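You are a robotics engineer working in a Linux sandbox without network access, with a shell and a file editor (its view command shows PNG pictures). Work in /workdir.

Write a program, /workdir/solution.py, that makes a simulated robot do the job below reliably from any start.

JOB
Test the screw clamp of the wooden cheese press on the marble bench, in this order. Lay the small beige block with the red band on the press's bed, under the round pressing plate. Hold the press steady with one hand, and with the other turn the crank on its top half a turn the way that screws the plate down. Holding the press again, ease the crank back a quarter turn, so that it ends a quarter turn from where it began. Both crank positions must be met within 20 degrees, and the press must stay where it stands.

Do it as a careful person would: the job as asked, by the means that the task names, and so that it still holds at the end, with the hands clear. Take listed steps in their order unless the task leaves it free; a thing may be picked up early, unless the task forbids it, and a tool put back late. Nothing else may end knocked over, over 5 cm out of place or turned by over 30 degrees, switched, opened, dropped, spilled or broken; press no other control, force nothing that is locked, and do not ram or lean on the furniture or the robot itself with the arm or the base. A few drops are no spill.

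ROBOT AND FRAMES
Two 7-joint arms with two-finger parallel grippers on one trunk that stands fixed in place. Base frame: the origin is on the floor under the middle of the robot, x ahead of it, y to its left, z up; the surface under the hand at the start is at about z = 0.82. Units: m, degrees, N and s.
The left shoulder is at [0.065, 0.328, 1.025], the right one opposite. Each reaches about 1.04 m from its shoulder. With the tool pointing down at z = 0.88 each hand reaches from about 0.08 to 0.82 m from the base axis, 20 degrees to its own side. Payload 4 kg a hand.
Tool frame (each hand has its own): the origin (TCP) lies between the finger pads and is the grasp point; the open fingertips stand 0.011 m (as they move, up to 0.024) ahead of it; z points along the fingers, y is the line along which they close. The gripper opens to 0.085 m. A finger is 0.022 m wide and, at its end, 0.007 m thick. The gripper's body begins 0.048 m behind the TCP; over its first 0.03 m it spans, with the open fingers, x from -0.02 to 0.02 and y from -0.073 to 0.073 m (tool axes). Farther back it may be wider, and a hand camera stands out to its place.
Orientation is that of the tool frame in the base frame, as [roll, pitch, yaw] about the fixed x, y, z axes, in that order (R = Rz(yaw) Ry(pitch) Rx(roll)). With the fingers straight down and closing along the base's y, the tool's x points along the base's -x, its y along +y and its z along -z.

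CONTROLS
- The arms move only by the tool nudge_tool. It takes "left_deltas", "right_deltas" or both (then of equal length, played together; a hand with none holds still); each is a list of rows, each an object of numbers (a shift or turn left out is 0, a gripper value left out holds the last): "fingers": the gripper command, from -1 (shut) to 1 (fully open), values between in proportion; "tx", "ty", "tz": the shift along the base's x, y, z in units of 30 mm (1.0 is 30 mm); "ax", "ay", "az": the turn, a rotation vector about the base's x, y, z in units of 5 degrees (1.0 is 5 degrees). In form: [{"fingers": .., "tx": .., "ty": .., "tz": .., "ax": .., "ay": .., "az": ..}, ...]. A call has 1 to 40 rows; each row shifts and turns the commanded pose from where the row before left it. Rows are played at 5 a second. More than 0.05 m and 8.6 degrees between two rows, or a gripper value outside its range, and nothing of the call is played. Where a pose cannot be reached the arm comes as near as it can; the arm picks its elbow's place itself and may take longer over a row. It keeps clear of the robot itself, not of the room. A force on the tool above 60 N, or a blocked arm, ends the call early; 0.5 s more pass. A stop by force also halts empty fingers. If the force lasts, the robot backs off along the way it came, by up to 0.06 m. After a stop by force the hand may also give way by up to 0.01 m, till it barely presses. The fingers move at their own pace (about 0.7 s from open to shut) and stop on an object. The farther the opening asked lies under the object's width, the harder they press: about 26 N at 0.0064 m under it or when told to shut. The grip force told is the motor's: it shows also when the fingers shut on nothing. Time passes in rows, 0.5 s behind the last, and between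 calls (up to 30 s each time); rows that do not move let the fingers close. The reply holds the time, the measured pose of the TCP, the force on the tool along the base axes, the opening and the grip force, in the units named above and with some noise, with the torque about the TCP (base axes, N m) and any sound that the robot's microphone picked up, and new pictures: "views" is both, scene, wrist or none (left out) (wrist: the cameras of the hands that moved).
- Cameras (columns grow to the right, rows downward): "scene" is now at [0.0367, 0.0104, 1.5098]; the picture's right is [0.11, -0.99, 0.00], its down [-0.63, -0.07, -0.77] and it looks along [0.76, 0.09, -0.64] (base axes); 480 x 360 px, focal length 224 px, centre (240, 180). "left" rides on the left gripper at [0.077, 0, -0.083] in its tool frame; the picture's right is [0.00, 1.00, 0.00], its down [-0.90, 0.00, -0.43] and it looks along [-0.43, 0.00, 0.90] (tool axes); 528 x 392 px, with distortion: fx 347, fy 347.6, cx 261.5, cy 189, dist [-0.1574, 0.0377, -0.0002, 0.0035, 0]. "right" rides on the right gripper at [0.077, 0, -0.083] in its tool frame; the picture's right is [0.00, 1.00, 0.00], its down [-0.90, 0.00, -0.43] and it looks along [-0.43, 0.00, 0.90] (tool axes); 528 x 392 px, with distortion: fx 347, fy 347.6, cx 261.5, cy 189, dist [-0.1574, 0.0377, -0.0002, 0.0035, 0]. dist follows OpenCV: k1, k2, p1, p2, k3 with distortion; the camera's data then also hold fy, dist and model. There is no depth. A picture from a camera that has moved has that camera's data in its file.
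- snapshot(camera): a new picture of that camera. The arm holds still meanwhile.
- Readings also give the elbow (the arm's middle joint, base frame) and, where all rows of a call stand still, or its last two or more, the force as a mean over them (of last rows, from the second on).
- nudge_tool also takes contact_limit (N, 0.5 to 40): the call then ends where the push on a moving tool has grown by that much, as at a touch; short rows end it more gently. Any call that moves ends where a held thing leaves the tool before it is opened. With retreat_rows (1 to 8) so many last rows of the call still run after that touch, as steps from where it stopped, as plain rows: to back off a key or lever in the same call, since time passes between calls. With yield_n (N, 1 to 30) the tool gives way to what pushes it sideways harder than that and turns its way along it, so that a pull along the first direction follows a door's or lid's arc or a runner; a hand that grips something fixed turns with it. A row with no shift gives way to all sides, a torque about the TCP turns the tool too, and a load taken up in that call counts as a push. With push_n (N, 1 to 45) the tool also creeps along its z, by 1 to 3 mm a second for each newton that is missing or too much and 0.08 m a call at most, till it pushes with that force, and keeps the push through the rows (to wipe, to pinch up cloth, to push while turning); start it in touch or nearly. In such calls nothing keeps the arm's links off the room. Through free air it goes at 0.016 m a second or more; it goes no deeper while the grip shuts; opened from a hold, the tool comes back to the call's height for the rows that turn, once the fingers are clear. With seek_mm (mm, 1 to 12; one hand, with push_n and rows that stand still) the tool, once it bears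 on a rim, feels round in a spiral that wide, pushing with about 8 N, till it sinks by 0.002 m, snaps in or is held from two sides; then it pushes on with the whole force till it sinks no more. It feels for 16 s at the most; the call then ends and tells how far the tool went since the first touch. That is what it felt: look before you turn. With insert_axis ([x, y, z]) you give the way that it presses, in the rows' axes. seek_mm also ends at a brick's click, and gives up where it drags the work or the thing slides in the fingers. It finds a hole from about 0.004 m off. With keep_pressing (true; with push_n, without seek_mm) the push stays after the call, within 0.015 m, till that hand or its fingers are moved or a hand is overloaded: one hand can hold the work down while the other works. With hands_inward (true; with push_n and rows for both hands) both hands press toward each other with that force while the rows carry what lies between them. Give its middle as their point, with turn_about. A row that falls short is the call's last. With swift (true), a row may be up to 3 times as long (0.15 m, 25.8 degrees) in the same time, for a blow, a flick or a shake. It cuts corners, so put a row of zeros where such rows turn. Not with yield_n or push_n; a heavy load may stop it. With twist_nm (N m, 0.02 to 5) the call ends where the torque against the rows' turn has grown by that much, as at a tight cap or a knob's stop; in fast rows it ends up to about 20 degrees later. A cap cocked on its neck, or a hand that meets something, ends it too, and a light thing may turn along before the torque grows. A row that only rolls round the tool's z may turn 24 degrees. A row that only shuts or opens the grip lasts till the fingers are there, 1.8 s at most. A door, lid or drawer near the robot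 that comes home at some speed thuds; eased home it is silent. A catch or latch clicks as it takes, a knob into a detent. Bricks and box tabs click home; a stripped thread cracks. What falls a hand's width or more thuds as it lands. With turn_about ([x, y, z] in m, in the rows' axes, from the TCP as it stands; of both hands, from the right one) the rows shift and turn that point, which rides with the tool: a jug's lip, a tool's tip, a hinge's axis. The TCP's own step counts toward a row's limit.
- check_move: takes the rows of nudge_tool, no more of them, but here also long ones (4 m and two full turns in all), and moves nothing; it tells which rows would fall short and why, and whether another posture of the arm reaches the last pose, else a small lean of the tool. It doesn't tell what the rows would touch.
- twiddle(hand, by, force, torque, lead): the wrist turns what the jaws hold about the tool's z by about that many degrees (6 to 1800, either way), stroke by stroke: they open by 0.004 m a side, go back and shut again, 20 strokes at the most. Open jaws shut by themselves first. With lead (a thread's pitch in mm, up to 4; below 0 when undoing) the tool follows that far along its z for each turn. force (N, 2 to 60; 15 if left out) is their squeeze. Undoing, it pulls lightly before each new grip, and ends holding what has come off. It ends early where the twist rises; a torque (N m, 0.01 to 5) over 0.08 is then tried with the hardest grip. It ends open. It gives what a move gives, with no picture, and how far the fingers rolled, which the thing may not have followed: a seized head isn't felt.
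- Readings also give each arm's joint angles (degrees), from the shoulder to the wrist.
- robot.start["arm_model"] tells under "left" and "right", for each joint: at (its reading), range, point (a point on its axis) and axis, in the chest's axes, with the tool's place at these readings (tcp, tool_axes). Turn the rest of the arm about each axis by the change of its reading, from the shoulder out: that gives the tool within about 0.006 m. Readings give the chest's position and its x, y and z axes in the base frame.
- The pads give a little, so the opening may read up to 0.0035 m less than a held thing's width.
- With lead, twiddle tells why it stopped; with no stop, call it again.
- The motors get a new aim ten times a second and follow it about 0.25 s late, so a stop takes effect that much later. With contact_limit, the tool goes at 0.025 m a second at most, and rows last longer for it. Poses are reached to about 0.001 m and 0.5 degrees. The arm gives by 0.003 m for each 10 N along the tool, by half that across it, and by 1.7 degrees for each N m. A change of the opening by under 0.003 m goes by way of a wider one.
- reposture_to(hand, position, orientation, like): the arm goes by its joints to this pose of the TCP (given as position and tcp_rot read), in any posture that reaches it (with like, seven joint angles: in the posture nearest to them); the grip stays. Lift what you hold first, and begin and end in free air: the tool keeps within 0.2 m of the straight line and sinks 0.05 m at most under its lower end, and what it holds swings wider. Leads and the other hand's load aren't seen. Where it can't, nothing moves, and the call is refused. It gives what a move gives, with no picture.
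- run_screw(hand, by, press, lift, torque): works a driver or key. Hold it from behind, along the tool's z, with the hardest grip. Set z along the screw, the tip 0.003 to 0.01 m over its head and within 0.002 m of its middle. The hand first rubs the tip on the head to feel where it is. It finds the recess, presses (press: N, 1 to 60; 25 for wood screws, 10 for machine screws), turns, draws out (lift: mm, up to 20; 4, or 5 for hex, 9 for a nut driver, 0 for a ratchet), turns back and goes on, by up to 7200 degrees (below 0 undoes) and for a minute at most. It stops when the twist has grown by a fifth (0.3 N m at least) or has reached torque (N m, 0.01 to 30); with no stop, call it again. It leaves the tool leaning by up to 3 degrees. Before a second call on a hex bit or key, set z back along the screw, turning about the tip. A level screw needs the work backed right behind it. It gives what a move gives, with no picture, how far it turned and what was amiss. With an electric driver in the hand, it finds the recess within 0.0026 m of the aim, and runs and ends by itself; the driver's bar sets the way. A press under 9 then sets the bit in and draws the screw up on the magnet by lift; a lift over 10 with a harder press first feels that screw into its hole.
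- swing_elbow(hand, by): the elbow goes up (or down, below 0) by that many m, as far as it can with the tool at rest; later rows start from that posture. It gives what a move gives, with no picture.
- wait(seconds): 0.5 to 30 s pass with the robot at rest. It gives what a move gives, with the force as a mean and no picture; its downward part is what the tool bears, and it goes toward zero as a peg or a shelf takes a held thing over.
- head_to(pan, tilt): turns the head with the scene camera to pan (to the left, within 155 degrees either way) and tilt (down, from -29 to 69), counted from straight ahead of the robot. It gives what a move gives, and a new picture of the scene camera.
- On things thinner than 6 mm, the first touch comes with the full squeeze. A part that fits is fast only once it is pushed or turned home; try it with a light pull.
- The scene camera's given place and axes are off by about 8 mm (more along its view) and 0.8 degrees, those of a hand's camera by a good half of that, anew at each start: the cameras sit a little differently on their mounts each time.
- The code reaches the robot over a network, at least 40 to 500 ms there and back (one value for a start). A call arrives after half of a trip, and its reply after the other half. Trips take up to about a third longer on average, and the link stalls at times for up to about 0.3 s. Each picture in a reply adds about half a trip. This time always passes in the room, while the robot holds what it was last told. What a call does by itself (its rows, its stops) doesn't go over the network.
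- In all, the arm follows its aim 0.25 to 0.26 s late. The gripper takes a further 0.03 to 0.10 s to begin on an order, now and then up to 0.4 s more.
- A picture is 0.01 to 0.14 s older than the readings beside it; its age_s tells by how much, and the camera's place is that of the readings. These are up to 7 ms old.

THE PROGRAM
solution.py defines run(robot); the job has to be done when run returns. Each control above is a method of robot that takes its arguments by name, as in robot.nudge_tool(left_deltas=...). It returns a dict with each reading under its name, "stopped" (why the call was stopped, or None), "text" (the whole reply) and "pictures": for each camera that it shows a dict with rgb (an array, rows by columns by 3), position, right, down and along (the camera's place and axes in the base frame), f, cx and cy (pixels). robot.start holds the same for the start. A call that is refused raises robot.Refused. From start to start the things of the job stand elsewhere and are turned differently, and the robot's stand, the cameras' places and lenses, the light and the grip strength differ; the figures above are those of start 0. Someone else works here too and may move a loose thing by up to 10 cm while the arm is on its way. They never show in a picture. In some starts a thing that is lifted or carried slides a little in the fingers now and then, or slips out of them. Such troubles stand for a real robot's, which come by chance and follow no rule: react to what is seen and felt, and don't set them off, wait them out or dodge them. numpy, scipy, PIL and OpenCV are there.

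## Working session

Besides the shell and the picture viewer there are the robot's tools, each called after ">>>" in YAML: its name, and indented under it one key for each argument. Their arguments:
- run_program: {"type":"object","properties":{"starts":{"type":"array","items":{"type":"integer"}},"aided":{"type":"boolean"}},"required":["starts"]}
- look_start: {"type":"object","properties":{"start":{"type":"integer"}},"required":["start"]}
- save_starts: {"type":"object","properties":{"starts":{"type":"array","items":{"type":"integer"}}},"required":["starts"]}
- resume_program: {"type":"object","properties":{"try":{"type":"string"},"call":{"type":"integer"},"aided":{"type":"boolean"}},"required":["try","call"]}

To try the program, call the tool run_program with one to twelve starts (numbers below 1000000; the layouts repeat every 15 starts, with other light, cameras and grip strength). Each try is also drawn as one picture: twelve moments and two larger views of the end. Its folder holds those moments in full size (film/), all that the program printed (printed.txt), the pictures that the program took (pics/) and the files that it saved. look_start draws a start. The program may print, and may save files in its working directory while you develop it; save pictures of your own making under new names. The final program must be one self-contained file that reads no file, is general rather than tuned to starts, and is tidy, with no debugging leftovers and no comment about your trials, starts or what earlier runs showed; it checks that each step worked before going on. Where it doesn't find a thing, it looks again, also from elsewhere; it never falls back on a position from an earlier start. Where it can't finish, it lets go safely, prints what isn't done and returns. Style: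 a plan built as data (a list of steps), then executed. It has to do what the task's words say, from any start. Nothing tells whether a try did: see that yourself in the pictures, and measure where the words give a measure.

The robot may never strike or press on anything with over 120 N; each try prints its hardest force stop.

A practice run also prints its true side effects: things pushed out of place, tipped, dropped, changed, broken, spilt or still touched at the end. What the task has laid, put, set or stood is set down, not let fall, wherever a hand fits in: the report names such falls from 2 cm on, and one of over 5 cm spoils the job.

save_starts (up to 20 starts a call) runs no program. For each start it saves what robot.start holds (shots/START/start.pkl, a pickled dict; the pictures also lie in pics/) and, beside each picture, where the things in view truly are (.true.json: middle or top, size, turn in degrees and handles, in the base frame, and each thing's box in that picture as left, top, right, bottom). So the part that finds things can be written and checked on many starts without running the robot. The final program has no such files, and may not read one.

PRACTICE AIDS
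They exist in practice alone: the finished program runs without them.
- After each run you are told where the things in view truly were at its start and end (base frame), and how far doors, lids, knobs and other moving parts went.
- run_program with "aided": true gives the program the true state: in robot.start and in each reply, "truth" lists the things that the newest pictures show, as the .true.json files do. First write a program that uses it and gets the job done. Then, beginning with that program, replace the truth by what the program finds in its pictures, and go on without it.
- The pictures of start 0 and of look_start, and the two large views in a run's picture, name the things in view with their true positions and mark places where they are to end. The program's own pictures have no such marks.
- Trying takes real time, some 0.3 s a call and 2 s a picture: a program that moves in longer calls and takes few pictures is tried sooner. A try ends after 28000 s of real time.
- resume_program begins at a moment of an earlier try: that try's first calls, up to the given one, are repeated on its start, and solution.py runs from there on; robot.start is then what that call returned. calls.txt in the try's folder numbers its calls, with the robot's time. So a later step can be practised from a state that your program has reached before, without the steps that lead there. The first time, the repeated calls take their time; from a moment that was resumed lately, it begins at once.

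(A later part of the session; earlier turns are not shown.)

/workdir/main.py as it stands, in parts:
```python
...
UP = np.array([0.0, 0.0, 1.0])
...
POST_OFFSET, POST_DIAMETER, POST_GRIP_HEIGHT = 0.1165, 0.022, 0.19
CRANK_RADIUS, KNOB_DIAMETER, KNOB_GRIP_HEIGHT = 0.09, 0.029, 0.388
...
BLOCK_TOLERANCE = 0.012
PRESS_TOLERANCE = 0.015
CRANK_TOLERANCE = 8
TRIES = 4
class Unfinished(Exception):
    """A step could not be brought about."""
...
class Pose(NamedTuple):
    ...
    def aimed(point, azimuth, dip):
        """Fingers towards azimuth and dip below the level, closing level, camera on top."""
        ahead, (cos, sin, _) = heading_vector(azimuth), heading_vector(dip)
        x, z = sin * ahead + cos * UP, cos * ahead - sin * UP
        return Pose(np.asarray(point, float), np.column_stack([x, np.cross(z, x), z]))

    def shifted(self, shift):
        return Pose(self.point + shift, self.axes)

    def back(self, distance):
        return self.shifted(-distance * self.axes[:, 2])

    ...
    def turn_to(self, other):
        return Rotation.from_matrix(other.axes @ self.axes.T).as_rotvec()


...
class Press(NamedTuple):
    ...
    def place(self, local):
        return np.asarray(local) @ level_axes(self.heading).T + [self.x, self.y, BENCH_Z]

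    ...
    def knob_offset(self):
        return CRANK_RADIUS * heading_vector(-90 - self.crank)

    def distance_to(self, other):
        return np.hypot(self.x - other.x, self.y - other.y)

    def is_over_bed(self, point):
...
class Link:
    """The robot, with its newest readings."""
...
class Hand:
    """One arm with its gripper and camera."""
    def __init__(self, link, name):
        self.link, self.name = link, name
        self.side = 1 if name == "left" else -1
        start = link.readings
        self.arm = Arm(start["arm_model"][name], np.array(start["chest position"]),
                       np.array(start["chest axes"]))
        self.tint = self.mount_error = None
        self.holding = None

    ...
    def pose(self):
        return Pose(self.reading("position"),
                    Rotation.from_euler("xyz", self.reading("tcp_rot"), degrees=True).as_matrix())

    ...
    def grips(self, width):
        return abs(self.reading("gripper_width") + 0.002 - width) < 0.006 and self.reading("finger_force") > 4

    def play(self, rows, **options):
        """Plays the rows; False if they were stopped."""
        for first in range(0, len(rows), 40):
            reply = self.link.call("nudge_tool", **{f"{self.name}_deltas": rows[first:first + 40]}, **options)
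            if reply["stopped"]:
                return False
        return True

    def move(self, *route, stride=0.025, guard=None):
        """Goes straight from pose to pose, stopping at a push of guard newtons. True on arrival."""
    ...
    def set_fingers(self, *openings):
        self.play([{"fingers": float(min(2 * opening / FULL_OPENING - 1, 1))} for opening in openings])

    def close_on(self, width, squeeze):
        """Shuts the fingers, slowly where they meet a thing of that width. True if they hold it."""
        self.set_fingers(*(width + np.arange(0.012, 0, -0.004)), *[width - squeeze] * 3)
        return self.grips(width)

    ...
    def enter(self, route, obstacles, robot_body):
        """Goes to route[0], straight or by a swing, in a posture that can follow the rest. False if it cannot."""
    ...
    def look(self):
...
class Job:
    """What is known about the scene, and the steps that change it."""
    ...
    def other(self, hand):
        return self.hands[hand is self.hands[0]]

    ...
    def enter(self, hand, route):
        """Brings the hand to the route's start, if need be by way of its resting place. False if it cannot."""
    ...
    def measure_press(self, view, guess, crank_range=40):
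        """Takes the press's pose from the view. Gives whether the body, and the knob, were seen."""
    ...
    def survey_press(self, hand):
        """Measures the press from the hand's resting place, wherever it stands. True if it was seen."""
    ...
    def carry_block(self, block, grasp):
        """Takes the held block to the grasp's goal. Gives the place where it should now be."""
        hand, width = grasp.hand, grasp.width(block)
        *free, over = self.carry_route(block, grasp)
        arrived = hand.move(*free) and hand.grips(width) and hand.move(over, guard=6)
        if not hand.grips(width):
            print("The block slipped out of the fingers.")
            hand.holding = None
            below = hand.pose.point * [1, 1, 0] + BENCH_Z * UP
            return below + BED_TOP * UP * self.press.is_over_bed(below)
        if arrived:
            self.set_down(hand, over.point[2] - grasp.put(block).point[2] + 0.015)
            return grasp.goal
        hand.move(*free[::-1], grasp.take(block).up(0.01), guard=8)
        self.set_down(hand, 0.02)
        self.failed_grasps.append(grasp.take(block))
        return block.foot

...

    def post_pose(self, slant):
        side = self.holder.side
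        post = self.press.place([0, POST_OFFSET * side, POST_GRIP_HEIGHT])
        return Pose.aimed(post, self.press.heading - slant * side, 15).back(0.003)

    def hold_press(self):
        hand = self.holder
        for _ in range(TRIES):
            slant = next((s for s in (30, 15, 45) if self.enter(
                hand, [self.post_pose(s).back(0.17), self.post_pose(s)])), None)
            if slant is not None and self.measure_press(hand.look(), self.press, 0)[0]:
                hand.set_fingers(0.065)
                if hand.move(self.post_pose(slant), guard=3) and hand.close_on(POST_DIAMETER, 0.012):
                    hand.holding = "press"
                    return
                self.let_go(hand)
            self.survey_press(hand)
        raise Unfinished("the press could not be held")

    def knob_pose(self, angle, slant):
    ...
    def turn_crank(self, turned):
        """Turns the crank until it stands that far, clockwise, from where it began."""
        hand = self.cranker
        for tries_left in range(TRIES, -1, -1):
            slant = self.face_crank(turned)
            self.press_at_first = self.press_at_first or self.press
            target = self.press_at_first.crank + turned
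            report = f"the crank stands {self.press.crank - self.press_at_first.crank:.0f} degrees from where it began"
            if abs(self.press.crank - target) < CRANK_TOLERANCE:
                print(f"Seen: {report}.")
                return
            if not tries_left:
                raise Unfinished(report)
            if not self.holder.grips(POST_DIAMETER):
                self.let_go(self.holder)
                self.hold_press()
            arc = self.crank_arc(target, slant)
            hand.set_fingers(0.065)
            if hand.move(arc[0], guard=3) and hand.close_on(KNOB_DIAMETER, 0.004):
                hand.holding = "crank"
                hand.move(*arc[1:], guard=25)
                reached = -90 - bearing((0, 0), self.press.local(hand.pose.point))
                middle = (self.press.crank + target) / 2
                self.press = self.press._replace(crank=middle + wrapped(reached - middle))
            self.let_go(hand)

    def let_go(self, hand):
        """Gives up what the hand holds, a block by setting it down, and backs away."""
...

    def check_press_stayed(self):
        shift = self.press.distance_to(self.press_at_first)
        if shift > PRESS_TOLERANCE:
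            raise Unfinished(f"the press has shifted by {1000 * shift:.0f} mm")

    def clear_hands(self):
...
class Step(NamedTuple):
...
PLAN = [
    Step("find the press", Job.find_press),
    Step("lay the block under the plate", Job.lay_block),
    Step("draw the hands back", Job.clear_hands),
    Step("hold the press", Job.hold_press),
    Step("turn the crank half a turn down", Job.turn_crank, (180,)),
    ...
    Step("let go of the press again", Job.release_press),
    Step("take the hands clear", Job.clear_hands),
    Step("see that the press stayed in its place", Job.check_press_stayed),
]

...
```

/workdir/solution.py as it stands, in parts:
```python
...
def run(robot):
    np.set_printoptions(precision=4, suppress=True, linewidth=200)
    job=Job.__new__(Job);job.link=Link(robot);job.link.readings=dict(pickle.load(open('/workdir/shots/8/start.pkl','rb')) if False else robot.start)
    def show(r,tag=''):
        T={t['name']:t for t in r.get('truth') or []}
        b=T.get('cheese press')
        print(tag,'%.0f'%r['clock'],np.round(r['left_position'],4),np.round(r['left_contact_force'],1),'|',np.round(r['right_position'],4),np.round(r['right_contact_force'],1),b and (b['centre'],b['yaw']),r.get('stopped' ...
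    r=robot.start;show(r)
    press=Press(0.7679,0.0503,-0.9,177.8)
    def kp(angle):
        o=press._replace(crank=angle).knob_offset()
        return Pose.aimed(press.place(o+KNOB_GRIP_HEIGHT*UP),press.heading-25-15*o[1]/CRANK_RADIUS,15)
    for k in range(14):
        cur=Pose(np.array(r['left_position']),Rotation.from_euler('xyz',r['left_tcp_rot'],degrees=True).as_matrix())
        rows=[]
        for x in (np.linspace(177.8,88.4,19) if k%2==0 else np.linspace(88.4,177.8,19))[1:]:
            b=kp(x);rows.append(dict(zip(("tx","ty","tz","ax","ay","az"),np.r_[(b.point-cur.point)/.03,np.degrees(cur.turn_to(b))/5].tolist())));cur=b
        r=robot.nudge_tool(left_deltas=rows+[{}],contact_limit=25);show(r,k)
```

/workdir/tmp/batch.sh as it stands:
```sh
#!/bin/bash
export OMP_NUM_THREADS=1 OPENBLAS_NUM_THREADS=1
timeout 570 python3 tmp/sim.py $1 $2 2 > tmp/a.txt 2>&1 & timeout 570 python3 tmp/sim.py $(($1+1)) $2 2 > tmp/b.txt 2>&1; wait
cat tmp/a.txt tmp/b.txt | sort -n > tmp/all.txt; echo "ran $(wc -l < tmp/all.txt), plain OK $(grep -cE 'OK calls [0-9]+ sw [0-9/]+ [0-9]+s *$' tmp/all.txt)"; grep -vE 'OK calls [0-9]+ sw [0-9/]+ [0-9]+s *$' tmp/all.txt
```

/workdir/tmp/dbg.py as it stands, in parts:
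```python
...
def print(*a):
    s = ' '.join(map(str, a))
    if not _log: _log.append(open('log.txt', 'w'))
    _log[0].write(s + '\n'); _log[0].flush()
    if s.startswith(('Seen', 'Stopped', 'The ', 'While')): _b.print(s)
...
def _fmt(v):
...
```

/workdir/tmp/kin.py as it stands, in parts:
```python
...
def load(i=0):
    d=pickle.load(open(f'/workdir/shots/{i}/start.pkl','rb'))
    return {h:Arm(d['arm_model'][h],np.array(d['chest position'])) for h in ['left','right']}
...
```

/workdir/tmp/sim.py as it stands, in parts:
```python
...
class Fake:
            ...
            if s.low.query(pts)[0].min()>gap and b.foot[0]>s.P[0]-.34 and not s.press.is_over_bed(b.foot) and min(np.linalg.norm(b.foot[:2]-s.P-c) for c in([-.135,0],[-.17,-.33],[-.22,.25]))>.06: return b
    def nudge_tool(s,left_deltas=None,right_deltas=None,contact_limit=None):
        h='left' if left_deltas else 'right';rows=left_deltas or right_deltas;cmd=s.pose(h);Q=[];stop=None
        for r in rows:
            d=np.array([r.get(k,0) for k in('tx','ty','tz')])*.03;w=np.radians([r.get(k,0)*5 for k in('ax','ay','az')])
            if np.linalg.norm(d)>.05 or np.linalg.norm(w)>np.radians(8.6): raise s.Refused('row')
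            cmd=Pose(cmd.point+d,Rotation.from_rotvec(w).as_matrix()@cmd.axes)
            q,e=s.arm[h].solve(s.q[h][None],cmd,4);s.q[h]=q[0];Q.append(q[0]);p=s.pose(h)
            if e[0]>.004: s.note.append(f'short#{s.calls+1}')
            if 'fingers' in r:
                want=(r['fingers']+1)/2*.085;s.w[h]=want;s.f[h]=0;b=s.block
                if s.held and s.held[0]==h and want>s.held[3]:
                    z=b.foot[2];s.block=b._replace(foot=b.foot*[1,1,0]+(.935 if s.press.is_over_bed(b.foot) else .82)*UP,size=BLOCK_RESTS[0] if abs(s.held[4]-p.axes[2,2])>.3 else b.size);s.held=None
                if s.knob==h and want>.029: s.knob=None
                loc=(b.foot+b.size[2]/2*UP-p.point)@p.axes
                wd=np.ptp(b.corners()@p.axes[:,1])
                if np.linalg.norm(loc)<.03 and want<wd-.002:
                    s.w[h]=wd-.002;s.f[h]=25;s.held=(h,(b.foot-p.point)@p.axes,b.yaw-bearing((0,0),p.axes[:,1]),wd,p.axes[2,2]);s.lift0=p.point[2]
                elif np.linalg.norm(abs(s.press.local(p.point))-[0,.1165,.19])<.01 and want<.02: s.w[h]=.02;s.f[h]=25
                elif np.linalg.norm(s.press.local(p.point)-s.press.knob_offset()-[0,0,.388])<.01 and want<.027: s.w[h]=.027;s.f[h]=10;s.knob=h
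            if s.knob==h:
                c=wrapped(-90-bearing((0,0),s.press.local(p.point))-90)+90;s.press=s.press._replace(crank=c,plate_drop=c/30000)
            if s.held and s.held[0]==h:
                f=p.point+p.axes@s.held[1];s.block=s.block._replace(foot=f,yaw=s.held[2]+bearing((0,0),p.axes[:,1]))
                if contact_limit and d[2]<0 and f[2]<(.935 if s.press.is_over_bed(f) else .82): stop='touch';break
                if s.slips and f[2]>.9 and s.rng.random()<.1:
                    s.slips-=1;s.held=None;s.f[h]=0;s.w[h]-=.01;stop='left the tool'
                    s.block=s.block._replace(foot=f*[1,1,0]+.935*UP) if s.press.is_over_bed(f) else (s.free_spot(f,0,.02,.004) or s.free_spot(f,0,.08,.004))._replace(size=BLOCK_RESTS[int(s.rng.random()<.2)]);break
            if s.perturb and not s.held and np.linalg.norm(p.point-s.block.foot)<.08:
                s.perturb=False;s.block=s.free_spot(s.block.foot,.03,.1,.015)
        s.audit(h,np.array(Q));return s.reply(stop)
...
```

```bash
cd /workdir && python3 - <<'E'
s=open('main.py').read()
def rep(a,b):
    global s
    assert s.count(a)==1,(s.count(a),a)
    s=s.replace(a,b)
rep('''    def play(self, rows, **options):
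''','''    def keeps(self, width):
        """Whether a thing of that width is still between the fingers, which squeeze anew if they are slack."""
        if not self.grips(width):
            self.set_fingers(*[max(width - 0.02, 0)] * 3)
        return self.grips(width)

    def play(self, rows, **options):
''')
rep('''hand.move(*free) and hand.grips(width) and hand.move(over, guard=6)
        if not hand.grips(width):''','''hand.move(*free) and hand.keeps(width) and hand.move(over, guard=6)
        if not hand.keeps(width):''')
rep("if not self.holder.grips(POST_DIAMETER):","if not self.holder.keeps(POST_DIAMETER):")
rep('''    def distance_to(self, other):
        return np.hypot(self.x - other.x, self.y - other.y)
''','''    def post(self, side):
        return self.place([0, POST_OFFSET * side, POST_GRIP_HEIGHT])
''')
rep('''    def post_pose(self, slant):
        side = self.holder.side
        post = self.press.place([0, POST_OFFSET * side, POST_GRIP_HEIGHT])
        return Pose.aimed(post, self.press.heading - slant * side, 15).back(0.003)

    def hold_press(self):
        hand = self.holder
        for _ in range(TRIES):
            slant = next((s for s in (30, 15, 45) if self.enter(
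                hand, [self.post_pose(s).back(0.17), self.post_pose(s)])), None)
            if slant is not None and self.measure_press(hand.look(), self.press, 0)[0]:
                hand.set_fingers(0.065)
                if hand.move(self.post_pose(slant), guard=3) and hand.close_on(POST_DIAMETER, 0.012):
                    hand.holding = "press"
                    return
                self.let_go(hand)
            self.survey_press(hand)
        raise Unfinished("the press could not be held")
''','''    def post_pose(self, hand, slant):
        return Pose.aimed(self.press.post(hand.side), self.press.heading - slant * hand.side, 15).back(0.003)

    def hold_post(self, hand):
        """Grips the post on the hand's own side."""
        for _ in range(TRIES):
            slant = next((s for s in (30, 15, 45) if self.enter(
                hand, [self.post_pose(hand, s).back(0.17), self.post_pose(hand, s)])), None)
            if slant is not None and self.measure_press(hand.look(), self.press, 0)[0]:
                hand.set_fingers(0.065)
                if hand.move(self.post_pose(hand, slant), guard=3) and hand.close_on(POST_DIAMETER, 0.012):
                    hand.holding = "press"
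                    return
                self.let_go(hand)
            self.survey_press(hand)
        raise Unfinished("the press could not be held")

    def hold_press(self):
        self.hold_post(self.holder)
''')
rep('''    def check_press_stayed(self):
        shift = self.press.distance_to(self.press_at_first)
        if shift > PRESS_TOLERANCE:
            raise Unfinished(f"the press has shifted by {1000 * shift:.0f} mm")
''','''    def creep(self, hand):
        """How far the post on that hand's side has moved from where it stood."""
        return self.press.post(hand.side) - self.press_at_first.post(hand.side)

    def keep_press_in_place(self):
        """If the press has crept on the bench, each hand draws a post back to where it stood."""
        for tries_left in range(TRIES, -1, -1):
            creep = max(np.linalg.norm(self.creep(hand)) for hand in self.hands)
            report = f"the press stands up to {1000 * creep:.0f} mm from where it stood"
            if creep < PRESS_TOLERANCE:
                print(f"Seen: {report}.")
                return
            if not tries_left:
                raise Unfinished(report)
            for hand in (self.holder, self.cranker):
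                self.hold_post(hand)
                hand.move(hand.pose.shifted(-self.creep(hand)), stride=0.003, guard=30)
            for hand in (self.holder, self.cranker):
                self.let_go(hand)
            if not self.measure_press(self.cranker.look(), self.press, 0)[0]:
                self.survey_press(self.cranker)
''')
rep("PRESS_TOLERANCE = 0.015","PRESS_TOLERANCE = 0.01")
rep('''    Step("take the hands clear", Job.clear_hands),
    Step("see that the press stayed in its place", Job.check_press_stayed),
''','''    Step("see that the press stands in its place", Job.keep_press_in_place),
    Step("take the hands clear", Job.clear_hands),
''')
open('main.py','w').write(s)
E
cat > tmp/shove.py <<'E'

_keep = Job.keep_press_in_place
def _shove(self):
    h = self.cranker
    self.hold_post(h)
    h.move(h.pose.shifted(np.array([-0.025, -0.012, 0])), stride=0.003, guard=40)
    self.let_go(h)
    self.measure_press(h.look(), self.press, 0)
    print('Seen after shove', _fmt(self.press))
    _keep(self)
PLAN[-2] = PLAN[-2]._replace(action=_shove)
E
cat main.py tmp/dbg.py tmp/shove.py > solution.py; python3 -c "import solution"; tmp/batch.sh 0 16
```

```text
ran 16, plain OK 14
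1 L1 OK calls 112 sw 11/0 32s {'press': (-0.001, 36)}  
7 L7 OK calls 104 sw 8/0 34s  ['short#45'] 
```

>>> run_program:
  starts: [4,7]
  aided: true

```text
start 4: the program ran to its end; ended at 339 s after 112 calls; force stops 0; side effects: none; picture: runs/015_start4/film.png
truly, at the start (base frame, m): guava paste block middle [0.42, 0.126, 0.83], turned 73.0 degrees; cheese press bed top [0.67, 0.05, 0.935], turned -90.0 degrees; cheese press middle [0.652, 0.05, 0.985], turned -90.0 degrees; cheese press screw middle [0.67, -0.008, 1.185], turned to 0.0 degrees (shut 0.0, open 360.0); cream jug middle [0.479, -0.268, 0.883], turned 150.0 degrees; hooped curd middle [0.45, 0.3, 0.848], turned 90.0 degrees; hooped curd middle [0.45, 0.42, 0.848], turned 90.0 degrees; butter churn middle [0.637, -0.5, 0.95], turned -90.0 degrees; churn dasher middle [0.63, -0.5, 0.889], turned to -0.0 degrees (shut 0.0, open 360.0); cheese press spindle middle [0.67, 0.05, 1.086], slid to 0.0 (shut 0.0, open 0.048); sprung follower of the cheese press middle [0.67, 0.05, 1.028], slid to -0.0 (shut 0.0, open 0.02); whey cup middle [0.535, 0.034, 0.858], turned -90.0 degrees
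truly, at the end (base frame, m): guava paste block middle [0.67, 0.045, 0.945], turned 22.0 degrees; cheese press bed top [0.667, 0.047, 0.935], turned -88.0 degrees; cheese press middle [0.649, 0.046, 0.985], turned -88.0 degrees; cheese press screw middle [0.608, 0.046, 1.185], turned to 91.0 degrees (shut 0.0, open 360.0); butter churn crank middle [0.63, -0.565, 1.03], turned to -0.0 degrees (shut 0.0, open 360.0); cream jug middle [0.479, -0.268, 0.883], turned 150.0 degrees; hooped curd middle [0.45, 0.42, 0.848], turned 90.0 degrees; hooped curd middle [0.45, 0.3, 0.848], turned 90.0 degrees; first meat safe door middle [0.609, -0.325, 1.549], turned to 0.0 degrees (shut 0.0, open 100.0); butter churn middle [0.637, -0.5, 0.95], turned -90.0 degrees; churn dasher middle [0.63, -0.5, 0.889], turned to -0.0 degrees (shut 0.0, open 360.0)
truly, parts that move: cheese press screw turns from 0 (shut) to 360 (open) degrees: 0 at the start, 0 to 177.4 on the way, 91 at the end; churn dasher turns from 0 (shut) to 360 (open) degrees: -0 at the start, -0 to -0 on the way, -0 at the end; cheese press spindle slides from 0 (shut) to 48 (open) mm: 0 at the start, 0 to 5.9 on the way, 3 at the end; sprung follower of the cheese press slides from 0 (shut) to 20 (open) mm: -0 at the start, -0 to -0 on the way, -0 at the end; butter churn crank turns from 0 (shut) to 360 (open) degrees: -0 at the start, -0 to -0 on the way, -0 at the end; first meat safe door turns from 0 (shut) to 100 (open) degrees: 0 at the start, 0 to 0 on the way, 0 at the end; dishcloth drawer slides from 0 (shut) to 331 (open) mm: 0 at the start, 0 to 0 on the way, 0 at the end; lantern crank turns from 0 (shut) to 360 (open) degrees: -0 at the start, -0 to -0 on the way, -0 at the end
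Seen: the block lies 3 mm from the middle of the bed.
Seen: the crank stands 178 degrees from where it began.
Seen: the plate has sunk by 6 mm.
Seen: the crank stands 91 degrees from where it began.
Seen after shove Press(0.6582,0.0465,h4.9,c91.0,d0.0026)
Seen: the press stands up to 8 mm from where it stood.

start 7: the program ran to its end; ended at 315 s after 113 calls; force stops 0; side effects: none; picture: runs/015_start7/film.png
truly, at the start (base frame, m): guava paste block middle [0.708, -0.078, 0.83], turned -155.0 degrees; cheese press bed top [0.92, 0.1, 0.935], turned -90.0 degrees; cheese press middle [0.902, 0.1, 0.985], turned -90.0 degrees; cheese press screw middle [0.92, 0.042, 1.185], turned to 0.0 degrees (shut 0.0, open 360.0); hooped curd middle [0.7, 0.35, 0.848], turned 90.0 degrees
truly, at the end (base frame, m): guava paste block middle [0.918, 0.1, 0.945], turned -109.0 degrees; cheese press bed top [0.917, 0.1, 0.935], turned -89.0 degrees; cheese press middle [0.9, 0.1, 0.985], turned -89.0 degrees; cheese press screw middle [0.859, 0.1, 1.185], turned to 91.0 degrees (shut 0.0, open 360.0)
truly, parts that move: cheese press screw turns from 0 (shut) to 360 (open) degrees: 0 at the start, 0 to 180.5 on the way, 91 at the end; sprung follower of the cheese press slides from 0 (shut) to 20 (open) mm: -0 at the start, -0 to -0 on the way, -0 at the end; cheese press spindle slides from 0 (shut) to 48 (open) mm: 0 at the start, 0 to 6 on the way, 3 at the end; churn dasher turns from 0 (shut) to 360 (open) degrees: -0 at the start, -0 to -0 on the way, -0 at the end; mould drawer slides from 0 (shut) to 331 (open) mm: 0 at the start, 0 to 0 on the way, 0 at the end; dishcloth drawer slides from 0 (shut) to 331 (open) mm: 0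 at the start, 0 to 0 on the way, 0 at the end; lantern crank turns from 0 (shut) to 360 (open) degrees: -0 at the start, -0 to -0 on the way, -0 at the end; butter churn crank turns from 0 (shut) to 360 (open) degrees: -0 at the start, -0 to -0 on the way, -0 at the end
Seen: the block lies 1 mm from the middle of the bed.
Seen: the crank stands 180 degrees from where it began.
Seen: the plate has sunk by 6 mm.
Seen: the crank stands 91 degrees from where it began.
Seen after shove Press(0.9080,0.0994,h4.9,c91.4,d0.0028)
Seen: the press stands up to 4 mm from where it stood.
```

```bash
cd /workdir && sed -n '/Done: let go of the press again/,$p' runs/015_start4/log.txt | grep -E "^#|Seen|measure" | sed -E 's/ q=\[[^]]*\]//; s/nudge_tool //; s/view Press\([^)]*\)//; s/  +/ /g' | cut -c1-170; python3 tmp/sim.py v 7 >/dev/null; grep -B6 -A2 "#45 " tmp/simlog.txt | cut -c1-200
```

```text
#83 snapshot {'camera': 'left'} T [0.674, 0.047, 0.945] 20
< measure_press 0 => [True,False] (0.3s) Press(0.6708,0.0489,h0.1,c91.0,d0.0026)
#84 left n=1 t=259 p=[0.551 0.284 1.055] F=[-0.3 -0.4 0.4] w=0.0655/0 T [0.674, 0.047, 0.945] 20
#85 left n=8 t=267 p=[0.67 0.167 1.01 ] F=[0.4 0.8 0.7] w=0.0655/0 T [0.674, 0.047, 0.945] 20
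#86 left n=6 t=269 p=[0.67 0.167 1.01 ] F=[ 1.4 1.5 -0.3] w=0.0198/34 T [0.674, 0.048, 0.945] 20
#87 left n=11 t=272 p=[0.648 0.164 1.01 ] F=[7. 9.1 0.6] w=0.0198/34 T [0.662, 0.045, 0.945] 25
#91 snapshot {'camera': 'left'} T [0.662, 0.045, 0.945] 25
< measure_press 0 => [True,False] (0.4s) Press(0.6582,0.0465,h4.9,c91.0,d0.0026)
Seen after shove Press(0.6582,0.0465,h4.9,c91.0,d0.0026)
#93 snapshot {'camera': 'right'} T [0.662, 0.045, 0.945] 25
< measure_press 0 => [True,False] (0.5s) Press(0.6603,0.0475,h4.7,c91.0,d0.0027)
#94 right n=1 t=286 p=[ 0.561 -0.197 1.055] F=[-0.3 -0.2 -0.4] w=0.0650/0 T [0.662, 0.045, 0.945] 25
#95 right n=8 t=293 p=[ 0.669 -0.07 1.011] F=[ 0.6 -0.6 0.2] w=0.0650/0 T [0.662, 0.045, 0.945] 25
#96 right n=6 t=296 p=[ 0.668 -0.069 1.011] F=[-2.2 1.9 0.4] w=0.0198/33 T [0.662, 0.045, 0.945] 25
#97 right n=2 t=298 p=[ 0.668 -0.069 1.011] F=[-4.9 0.6 0.1] w=0.0198/34 T [0.662, 0.045, 0.945] 25
#99 snapshot {'camera': 'left'} T [0.662, 0.045, 0.945] 25
< measure_press 0 => [True,False] (0.5s) Press(0.6585,0.0463,h4.9,c91.0,d0.0025)
#100 left n=1 t=303 p=[0.523 0.271 1.054] F=[ 0.6 -0.3 -0.3] w=0.0650/0 T [0.662, 0.045, 0.945] 25
#101 left n=8 t=310 p=[0.647 0.163 1.012] F=[ 0.4 1.1 -0.3] w=0.0650/0 T [0.662, 0.045, 0.945] 25
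#102 left n=6 t=313 p=[0.648 0.165 1.012] F=[-1.1 3.6 -0.2] w=0.0196/33 T [0.662, 0.045, 0.945] 25
#103 left n=9 t=316 p=[0.663 0.165 1.012] F=[-9.1 0.8 1.5] w=0.0196/33 T [0.67, 0.045, 0.945] 22
#110 snapshot {'camera': 'left'} T [0.67, 0.045, 0.945] 22
< measure_press 0 => [True,False] (0.4s) Press(0.6666,0.0464,h1.9,c91.0,d0.0026)
Seen: the press stands up to 8 mm from where it stood.
#111 reposture_to right n=0 t=334 p=[ 0.38 -0.38 1.22] F=[ 0.3 -0.4 -0.3] w=0.0657/0 T [0.67, 0.045, 0.945] 22
#112 reposture_to left n=0 t=339 p=[0.38 0.38 1.22] F=[ 0.5 -0.3 0.2] w=0.0655/0 T [0.67, 0.045, 0.945] 22
  #42 nudge_tool left n=22 t=0 p=[0.855 0.04  0.958] F=[0. 0. 0.] w=0.0480/25 q=[  7  53 -27  69  75  16 -59] STOPPED touch
  #43 nudge_tool left n=1 t=0 p=[0.855 0.04  0.958] F=[0. 0. 0.] w=0.0700/0 q=[  7  53 -27  69  75  16 -59]
< carry_block  => [0.862 0.038 0.935] (0.2s) 
#44 nudge_tool left n=4 t=0 p=[0.81  0.057 0.994] F=[0. 0. 0.] w=0.0700/0 q=[  7  44 -24  79  76  14 -65]
> locate_block left [0.862 0.038 0.935]
  > enter left [Pose([0.749 0.079 1.009],az-20,dip22)]
    #45 nudge_tool left n=25 t=0 p=[0.38 0.38 1.22] F=[0. 0. 0.] w=0.0700/0 q=[-128   65 -124  131  170  -22 -121]
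    #46 reposture_to left n=0 t=0 p=[0.749 0.079 1.009] F=[0. 0. 0.] w=0.0700/0 q=[ -19   59  -70  103  143   48 -103]
  < enter  => True (1.8s) 
```

```bash
cd /workdir && for r in 015_start4 015_start7; do sed -n '/Done: let go of the press again/,$p' runs/$r/log.txt | grep -A3 -E "w=0.019./[0-9]+" | grep '#' | grep -v snapshot | sed -E 's/ q=\[[^]]*\]//; s/nudge_tool //; s/view Press\([^)]*\)//; s/  +/ /g' | cut -c1-170; echo; done; grep -A12 "#103 " runs/015_start4/log.txt | grep '#' | cut -c1-150
```

```text
#86 left n=6 t=269 p=[0.67 0.167 1.01 ] F=[ 1.4 1.5 -0.3] w=0.0198/34 T [0.674, 0.048, 0.945] 20
#87 left n=11 t=272 p=[0.648 0.164 1.01 ] F=[7. 9.1 0.6] w=0.0198/34 T [0.662, 0.045, 0.945] 25
 #88 left n=2 t=275 p=[0.648 0.164 1.01 ] F=[0.5 0.2 0.9] w=0.0650/0 T [0.662, 0.045, 0.945] 25
 #89 left n=3 t=278 p=[0.609 0.189 1.024] F=[0.2 1.1 0.2] w=0.0650/0 T [0.662, 0.045, 0.945] 25
#96 right n=6 t=296 p=[ 0.668 -0.069 1.011] F=[-2.2 1.9 0.4] w=0.0198/33 T [0.662, 0.045, 0.945] 25
#97 right n=2 t=298 p=[ 0.668 -0.069 1.011] F=[-4.9 0.6 0.1] w=0.0198/34 T [0.662, 0.045, 0.945] 25
#102 left n=6 t=313 p=[0.648 0.165 1.012] F=[-1.1 3.6 -0.2] w=0.0196/33 T [0.662, 0.045, 0.945] 25
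#103 left n=9 t=316 p=[0.663 0.165 1.012] F=[-9.1 0.8 1.5] w=0.0196/33 T [0.67, 0.045, 0.945] 22
 #104 right n=2 t=317 p=[ 0.67 -0.069 1.012] F=[-0.5 -0.4 0.7] w=0.0657/0 T [0.67, 0.045, 0.945] 22
 #105 right n=3 t=320 p=[ 0.636 -0.106 1.024] F=[ 0.4 0. -0.4] w=0.0657/0 T [0.67, 0.045, 0.945] 22

#87 left n=6 t=250 p=[0.919 0.22 1.011] F=[2.3 2. 0.5] w=0.0195/28 T [0.92, 0.101, 0.945] -110
#88 left n=11 t=253 p=[0.896 0.218 1.011] F=[5.7 9. 0.5] w=0.0195/28 T [0.908, 0.099, 0.945] -105
 #89 left n=2 t=255 p=[0.896 0.217 1.011] F=[-0.4 -0.7 -0.2] w=0.0648/0 T [0.908, 0.099, 0.945] -105
 #90 left n=3 t=258 p=[0.852 0.23 1.025] F=[ 0.4 0.3 -0.1] w=0.0648/0 T [0.908, 0.099, 0.945] -105
#97 right n=6 t=273 p=[ 0.915 -0.019 1.011] F=[ 0.1 -0.8 0.2] w=0.0197/29 T [0.908, 0.099, 0.945] -105
#98 right n=2 t=274 p=[ 0.915 -0.019 1.011] F=[-8.4 -3. 0.1] w=0.0197/29 T [0.908, 0.099, 0.945] -105
 #99 reposture_to left n=0 t=277 p=[0.748 0.287 1.055] F=[-0.6 -0.2 -0.6] w=0.0648/0 T [0.908, 0.099, 0.945] -105
#103 left n=6 t=288 p=[0.896 0.218 1.01 ] F=[-0.2 2.2 -0.2] w=0.0196/31 T [0.908, 0.099, 0.945] -105
#104 left n=9 t=291 p=[0.914 0.219 1.01 ] F=[-7.6 3.5 0. ] w=0.0196/30 T [0.918, 0.1, 0.945] -109
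 #105 right n=2 t=293 p=[ 0.917 -0.017 1.011] F=[ 0.2 -0.1 0.3] w=0.0649/0 T [0.918, 0.1, 0.945] -109
 #106 right n=3 t=296 p=[ 0.877 -0.044 1.024] F=[ 0. -0.5 -0.9] w=0.0649/0 T [0.918, 0.1, 0.945] -109

#103 nudge_tool left n=9 t=316 p=[0.663 0.165 1.012] F=[-9.1  0.8  1.5] w=0.0196/33 q=[-48  63 -74 118   6 -22  58] T [0.67, 0.045, 0.945] 22
  #104 nudge_tool right n=2 t=317 p=[ 0.67  -0.069  1.012] F=[-0.5 -0.4  0.7] w=0.0657/0 q=[  12   37   10  112 -123   60  149] T [0.67, 0.045, 0.945]
  #105 nudge_tool right n=3 t=320 p=[ 0.636 -0.106  1.024] F=[ 0.4  0.  -0.4] w=0.0657/0 q=[   8   33   12  118 -119   64  150] T [0.67, 0.045, 0.945]
  #106 nudge_tool right n=5 t=322 p=[ 0.574 -0.179  1.049] F=[ 0.1 -0.1  0.4] w=0.0657/0 q=[  -1   26   16  127 -107   71  150] T [0.67, 0.045, 0.945]
  #107 nudge_tool left n=2 t=324 p=[0.663 0.164 1.012] F=[ 0.3  0.5 -0.4] w=0.0655/0 q=[-48  62 -74 118   6 -22  58] T [0.67, 0.045, 0.945] 22
  #108 nudge_tool left n=3 t=327 p=[0.631 0.198 1.025] F=[0.5 0.3 0.3] w=0.0655/0 q=[-56  61 -77 122   7 -20  57] T [0.67, 0.045, 0.945] 22
  #109 nudge_tool left n=6 t=329 p=[0.557 0.261 1.05 ] F=[-0.7  0.3  0.6] w=0.0655/0 q=[-75  60 -86 130  10 -12  55] T [0.67, 0.045, 0.945] 22
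#110 snapshot {'camera': 'left'} T [0.67, 0.045, 0.945] 22
```

```bash
cd /workdir && cat > tmp/arcs.py <<'E'


def run(robot):
    np.set_printoptions(precision=4, suppress=True, linewidth=200)
    link=Link(robot); link.readings['arm_model']=ARM
    hand=Hand(link,'left')
    def show(tag=''):
        r=link.readings
        T={t['name']:t for t in r.get('truth') or []}
        b=T.get('cheese press')
        F=np.array(r.get('left_mean force',r['left_contact_force']))
        print(tag,np.round(F,1),'%.1f'%np.linalg.norm(F[:2]),'tz %.2f'%r['left_torque'][2],'|',np.round(r['right_position'][:2],4),np.round(r['right_contact_force'],0),b and (b['centre'][:2],b['yaw']),r.get('stopped') or '')
    press=Press(0.7708,0.0488,-0.4,0.2)
    def kp(angle,az=None):
        o=press._replace(crank=angle).knob_offset()
        return Pose.aimed(press.place(o+KNOB_GRIP_HEIGHT*UP),press.heading-25-15*o[1]/CRANK_RADIUS if az is None else az,15)
    cur=[hand.pose]
    def go(poses):
        rows=[]
        for b in poses:
            c=cur[0];rows.append(dict(zip(("tx","ty","tz","ax","ay","az"),np.r_[(b.point-c.point)/.03,np.degrees(c.turn_to(b))/5].tolist())));cur[0]=b
        link.readings.pop('left_mean force',None)
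        hand.play(rows+[{},{},{}],contact_limit=25)
    if MODE==0:
        for a in list(range(15,181,15))+list(range(165,89,-15)):
            d=5 if a>getattr(go,'last',0) else -5;go.last=a
            go([kp(a-2*d),kp(a-d),kp(a)]);show(a)
    else:
        for a0,a1 in ((0,45),(45,90),(90,135),(135,180),(180,135),(135,90)):
            mid=(a0+a1)/2;az=lambda a:-25-(a-mid)
            hand.set_fingers(0.045,0.045);hand.move(kp(a0,az(a0)));hand.close_on(KNOB_DIAMETER,0.012);cur[0]=hand.pose;show('grip')
            for part in np.linspace(a0,a1,10)[1:].reshape(3,3):
                go([kp(a,az(a)) for a in part]);show('%.0f'%part[-1])
E
python3 - <<'E'
import pickle
s=pickle.load(open('/workdir/shots/8/start.pkl','rb'))
import numpy as np
def cl(o):
    if isinstance(o,dict): return {k:cl(v) for k,v in o.items()}
    if isinstance(o,(np.ndarray,list,tuple)): return [cl(x) for x in o]
    return float(o) if isinstance(o,(float,int,np.number)) else o
open('/workdir/tmp/arm8.py','w').write('\nARM='+repr(cl(s['arm_model']))+'\n')
E
(cat main.py tmp/arm8.py tmp/arcs.py; echo MODE=0) > solution.py
```

```text
(no output)
```

>>> resume_program:
  try: "runs/011_start8"
  call: 83
  aided: true

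```text
start 8: the program ran to its end; ended at 257 s after 18 calls; force stops 0; side effects: cheese press crank is still touched; cheese press is still touched; picture: runs/016_start8/film.png
truly, at the start (base frame, m): guava paste block middle [0.544, -0.022, 0.83], turned -102.0 degrees; cheese press bed top [0.77, 0.05, 0.935], turned -90.0 degrees; cheese press middle [0.752, 0.05, 0.985], turned -90.0 degrees; cheese press screw middle [0.77, -0.008, 1.185], turned to 0.0 degrees (shut 0.0, open 360.0); hooped curd middle [0.55, 0.3, 0.848], turned 90.0 degrees; cream jug middle [0.579, -0.268, 0.883], turned 150.0 degrees; hooped curd middle [0.55, 0.42, 0.848], turned 90.0 degrees; butter churn crank middle [0.73, -0.565, 1.03], turned to -0.0 degrees (shut 0.0, open 360.0)
truly, at the end (base frame, m): guava paste block middle [0.772, 0.046, 0.945], turned -110.0 degrees; cheese press bed top [0.769, 0.051, 0.935], turned -91.0 degrees; cheese press middle [0.751, 0.051, 0.985], turned -91.0 degrees; cheese press screw middle [0.711, 0.055, 1.185], turned to 93.4 degrees (shut 0.0, open 360.0); sprung follower of the cheese press middle [0.769, 0.051, 1.025], slid to -0.0 (shut 0.0, open 0.02); cheese press spindle middle [0.769, 0.051, 1.083], slid to 0.0031 (shut 0.0, open 0.048); whey cup middle [0.635, 0.034, 0.858], turned -90.0 degrees; cream jug middle [0.579, -0.268, 0.883], turned 150.0 degrees; butter churn middle [0.737, -0.5, 0.95], turned -90.0 degrees
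truly, parts that move: cheese press screw turns from 0 (shut) to 360 (open) degrees: 0 at the start, 0 to 174.9 on the way, 93.4 at the end; butter churn crank turns from 0 (shut) to 360 (open) degrees: -0 at the start, -0 to -0 on the way, -0 at the end; sprung follower of the cheese press slides from 0 (shut) to 20 (open) mm: -0 at the start, -0 to -0 on the way, -0 at the end; cheese press spindle slides from 0 (shut) to 48 (open) mm: 0 at the start, 0 to 5.8 on the way, 3.1 at the end; dishcloth drawer slides from 0 (shut) to 331 (open) mm: 0 at the start, 0 to 0 on the way, 0 at the end; mould drawer slides from 0 (shut) to 331 (open) mm: 0 at the start, 0 to 0 on the way, 0 at the end; lantern crank turns from 0 (shut) to 360 (open) degrees: -0 at the start, -0 to -0 on the way, -0 at the end; churn dasher turns from 0 (shut) to 360 (open) degrees: -0 at the start, -0 to -0 on the way, -0 at the end
15 [ 5.1 -0.5  2.5] 5.1 tz -0.11 | [ 0.7696 -0.0673] [ 2. -3. -0.] ([0.752, 0.05], -90.0) 
30 [ 5.8 -1.8  1.9] 6.1 tz -0.21 | [ 0.7694 -0.0673] [ 2. -4. -0.] ([0.752, 0.05], -90.0) 
45 [ 3.3 -3.9  1.6] 5.1 tz -0.10 | [ 0.7694 -0.0673] [ 2. -2. -0.] ([0.752, 0.05], -90.0) 
60 [ 0.5 -6.3  1. ] 6.3 tz -0.25 | [ 0.7693 -0.0673] [ 2. -4. -0.] ([0.752, 0.05], -90.0) 
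75 [-4.7 -7.8  2.1] 9.1 tz -0.20 | [ 0.769  -0.0668] [ 1. -2.  0.] ([0.752, 0.05], -90.0) 
90 [-9.2 -9.3  2.9] 13.1 tz -0.41 | [ 0.7685 -0.0659] [ 0. -2.  1.] ([0.752, 0.051], -91.0) 
105 [-12.4  -5.    4. ] 13.4 tz -0.27 | [ 0.7701 -0.0659] [ 4. -0.  1.] ([0.754, 0.052], -91.0) 
120 [-11.    1.    2.6] 11.1 tz -0.10 | [ 0.7703 -0.0659] [ 5. -0.  1.] ([0.754, 0.052], -91.0) 
135 [-9.2  2.   1. ] 9.4 tz -0.07 | [ 0.7694 -0.0657] [ 3. -0.  2.] ([0.754, 0.052], -91.0) 
150 [-8.2  1.7  0.6] 8.3 tz -0.09 | [ 0.7684 -0.0658] [-1. -1.  2.] ([0.753, 0.052], -91.0) 
165 [-6.6  0.4 -1.2] 6.7 tz -0.18 | [ 0.768  -0.0658] [-1. -0.  3.] ([0.752, 0.052], -91.0) 
180 [-5.8  0.8 -2.9] 5.9 tz -0.12 | [ 0.768  -0.0659] [-4. -1.  2.] ([0.752, 0.052], -91.0) 
165 [ 5.8 -0.6 -0.4] 5.9 tz 0.12 | [ 0.7672 -0.0658] [-4. -2.  2.] ([0.751, 0.052], -91.0) 
150 [ 5.2  1.2 -0.2] 5.3 tz 0.15 | [ 0.7673 -0.0657] [-5. -1.  2.] ([0.751, 0.052], -91.0) 
135 [ 3.1  5.2 -2.2] 6.1 tz 0.16 | [ 0.7673 -0.0657] [-4. -1.  0.] ([0.751, 0.052], -91.0) 
120 [-1.   7.8 -2.2] 7.8 tz 0.13 | [ 0.7674 -0.0658] [-4. -2.  1.] ([0.751, 0.052], -91.0) 
105 [ 0.5  6.7 -2.3] 6.7 tz 0.14 | [ 0.7675 -0.0659] [-3. -2.  1.] ([0.751, 0.051], -91.0) 
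90 [ 1.9  6.  -0.7] 6.3 tz 0.11 | [ 0.7676 -0.0659] [-4. -2.  0.] ([0.751, 0.051], -91.0)
```

```bash
cd /workdir && (cat main.py tmp/arm8.py tmp/arcs.py; echo MODE=1) > solution.py
```

```text
(no output)
```

>>> resume_program:
  try: "runs/011_start8"
  call: 83
  aided: true

```text
start 8: the program ran to its end; ended at 296 s after 36 calls; force stops 0; side effects: cheese press crank is still touched; cheese press is still touched; picture: runs/017_start8/film.png
truly, at the start (base frame, m): guava paste block middle [0.544, -0.022, 0.83], turned -102.0 degrees; cheese press bed top [0.77, 0.05, 0.935], turned -90.0 degrees; cheese press middle [0.752, 0.05, 0.985], turned -90.0 degrees; cheese press screw middle [0.77, -0.008, 1.185], turned to 0.0 degrees (shut 0.0, open 360.0); hooped curd middle [0.55, 0.3, 0.848], turned 90.0 degrees; cream jug middle [0.579, -0.268, 0.883], turned 150.0 degrees; hooped curd middle [0.55, 0.42, 0.848], turned 90.0 degrees; butter churn crank middle [0.73, -0.565, 1.03], turned to -0.0 degrees (shut 0.0, open 360.0)
truly, at the end (base frame, m): guava paste block middle [0.773, 0.046, 0.945], turned -110.0 degrees; cheese press bed top [0.77, 0.051, 0.935], turned -90.0 degrees; cheese press middle [0.752, 0.051, 0.985], turned -90.0 degrees; cheese press screw middle [0.711, 0.053, 1.185], turned to 91.8 degrees (shut 0.0, open 360.0); sprung follower of the cheese press middle [0.77, 0.051, 1.025], slid to -0.0 (shut 0.0, open 0.02); cheese press spindle middle [0.77, 0.051, 1.083], slid to 0.0031 (shut 0.0, open 0.048); whey cup middle [0.635, 0.034, 0.858], turned -90.0 degrees; cream jug middle [0.579, -0.268, 0.883], turned 150.0 degrees; butter churn middle [0.737, -0.5, 0.95], turned -90.0 degrees
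truly, parts that move: cheese press screw turns from 0 (shut) to 360 (open) degrees: 0 at the start, -0.1 to 180.8 on the way, 91.8 at the end; butter churn crank turns from 0 (shut) to 360 (open) degrees: -0 at the start, -0 to -0 on the way, -0 at the end; sprung follower of the cheese press slides from 0 (shut) to 20 (open) mm: -0 at the start, -0 to -0 on the way, -0 at the end; cheese press spindle slides from 0 (shut) to 48 (open) mm: 0 at the start, 0 to 6 on the way, 3.1 at the end; first meat safe door turns from 0 (shut) to 100 (open) degrees: 0 at the start, 0 to 0 on the way, 0 at the end
grip [-0.2  1.3  0.2] 1.3 tz 0.02 | [ 0.7697 -0.0672] [ 2. -3. -0.] ([0.752, 0.05], -90.0) 
15 [4.9 2.4 0.8] 5.5 tz 0.02 | [ 0.7697 -0.0672] [ 1. -3.  0.] ([0.752, 0.05], -90.0) 
30 [4.4 2.5 0.4] 5.1 tz 0.26 | [ 0.7697 -0.0672] [ 2. -3.  0.] ([0.752, 0.05], -90.0) 
45 [3.4 1.7 1. ] 3.8 tz 0.13 | [ 0.7697 -0.0672] [ 1. -2.  0.] ([0.752, 0.05], -90.0) 
grip [-0.1  0.  -0.1] 0.1 tz 0.08 | [ 0.7696 -0.0672] [ 2. -2.  1.] ([0.752, 0.05], -90.0) 
60 [ 1.5 -2.1  3. ] 2.6 tz 0.04 | [ 0.7696 -0.0672] [ 2. -3.  1.] ([0.752, 0.05], -90.0) 
75 [-1.  -2.6  2.7] 2.7 tz -0.17 | [ 0.7696 -0.0672] [ 2. -3.  2.] ([0.752, 0.05], -90.0) 
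90 [-2.7 -2.9  4.1] 3.9 tz 0.15 | [ 0.7696 -0.0672] [ 1. -3.  0.] ([0.752, 0.05], -90.0) 
grip [-0.4 -1.8  0.2] 1.8 tz -0.08 | [ 0.7696 -0.0672] [ 2. -2.  1.] ([0.752, 0.05], -90.0) 
105 [-4.  -4.4  0.4] 5.9 tz -0.18 | [ 0.7695 -0.0671] [ 2. -3. -0.] ([0.752, 0.05], -90.0) 
120 [-7.5 -2.4 -0.4] 7.9 tz -0.46 | [ 0.7692 -0.067 ] [ 2. -2. -0.] ([0.752, 0.05], -90.0) 
135 [-5.3 -2.8 -1.8] 6.0 tz -0.39 | [ 0.7692 -0.0668] [ 1. -2.  0.] ([0.752, 0.05], -90.0) 
grip [-0.4 -2.6  0.4] 2.7 tz -0.03 | [ 0.7693 -0.0667] [ 2. -3.  0.] ([0.752, 0.05], -90.0) 
150 [ 3.  -5.8  1.5] 6.5 tz 0.17 | [ 0.7692 -0.0667] [ 0. -3. -0.] ([0.752, 0.05], -90.0) 
165 [ 1.2 -6.   1.2] 6.1 tz -0.09 | [ 0.7691 -0.0667] [-0. -3.  1.] ([0.752, 0.05], -90.0) 
180 [-2.  -6.4  0. ] 6.7 tz 0.01 | [ 0.7689 -0.0666] [ 1. -3.  0.] ([0.752, 0.051], -90.0) 
grip [-2.9 -2.3 -0.3] 3.7 tz -0.09 | [ 0.769  -0.0666] [ 1. -3. -0.] ([0.752, 0.051], -90.0) 
165 [ 2.5 -3.1 -1.4] 3.9 tz -0.15 | [ 0.769  -0.0666] [ 0. -3.  1.] ([0.752, 0.051], -90.0) 
150 [ 0.7  1.2 -0.2] 1.3 tz -0.09 | [ 0.769  -0.0665] [ 0. -3.  1.] ([0.752, 0.051], -90.0) 
135 [-2.4  2.3 -0.2] 3.4 tz -0.09 | [ 0.7691 -0.0665] [ 1. -3.  0.] ([0.752, 0.051], -90.0) 
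grip [1.5 1.6 0.3] 2.2 tz 0.13 | [ 0.7691 -0.0665] [ 1. -3.  1.] ([0.752, 0.051], -90.0) 
120 [3.2 5.7 1.2] 6.5 tz 0.34 | [ 0.7691 -0.0665] [ 1. -3. -0.] ([0.752, 0.051], -90.0) 
105 [-1.2  6.5  0.9] 6.6 tz 0.11 | [ 0.7691 -0.0665] [ 0. -3. -1.] ([0.752, 0.051], -90.0) 
90 [-3.   6.6  3.1] 7.3 tz 0.48 | [ 0.7691 -0.0665] [ 2. -3. -1.] ([0.752, 0.051], -90.0)
```

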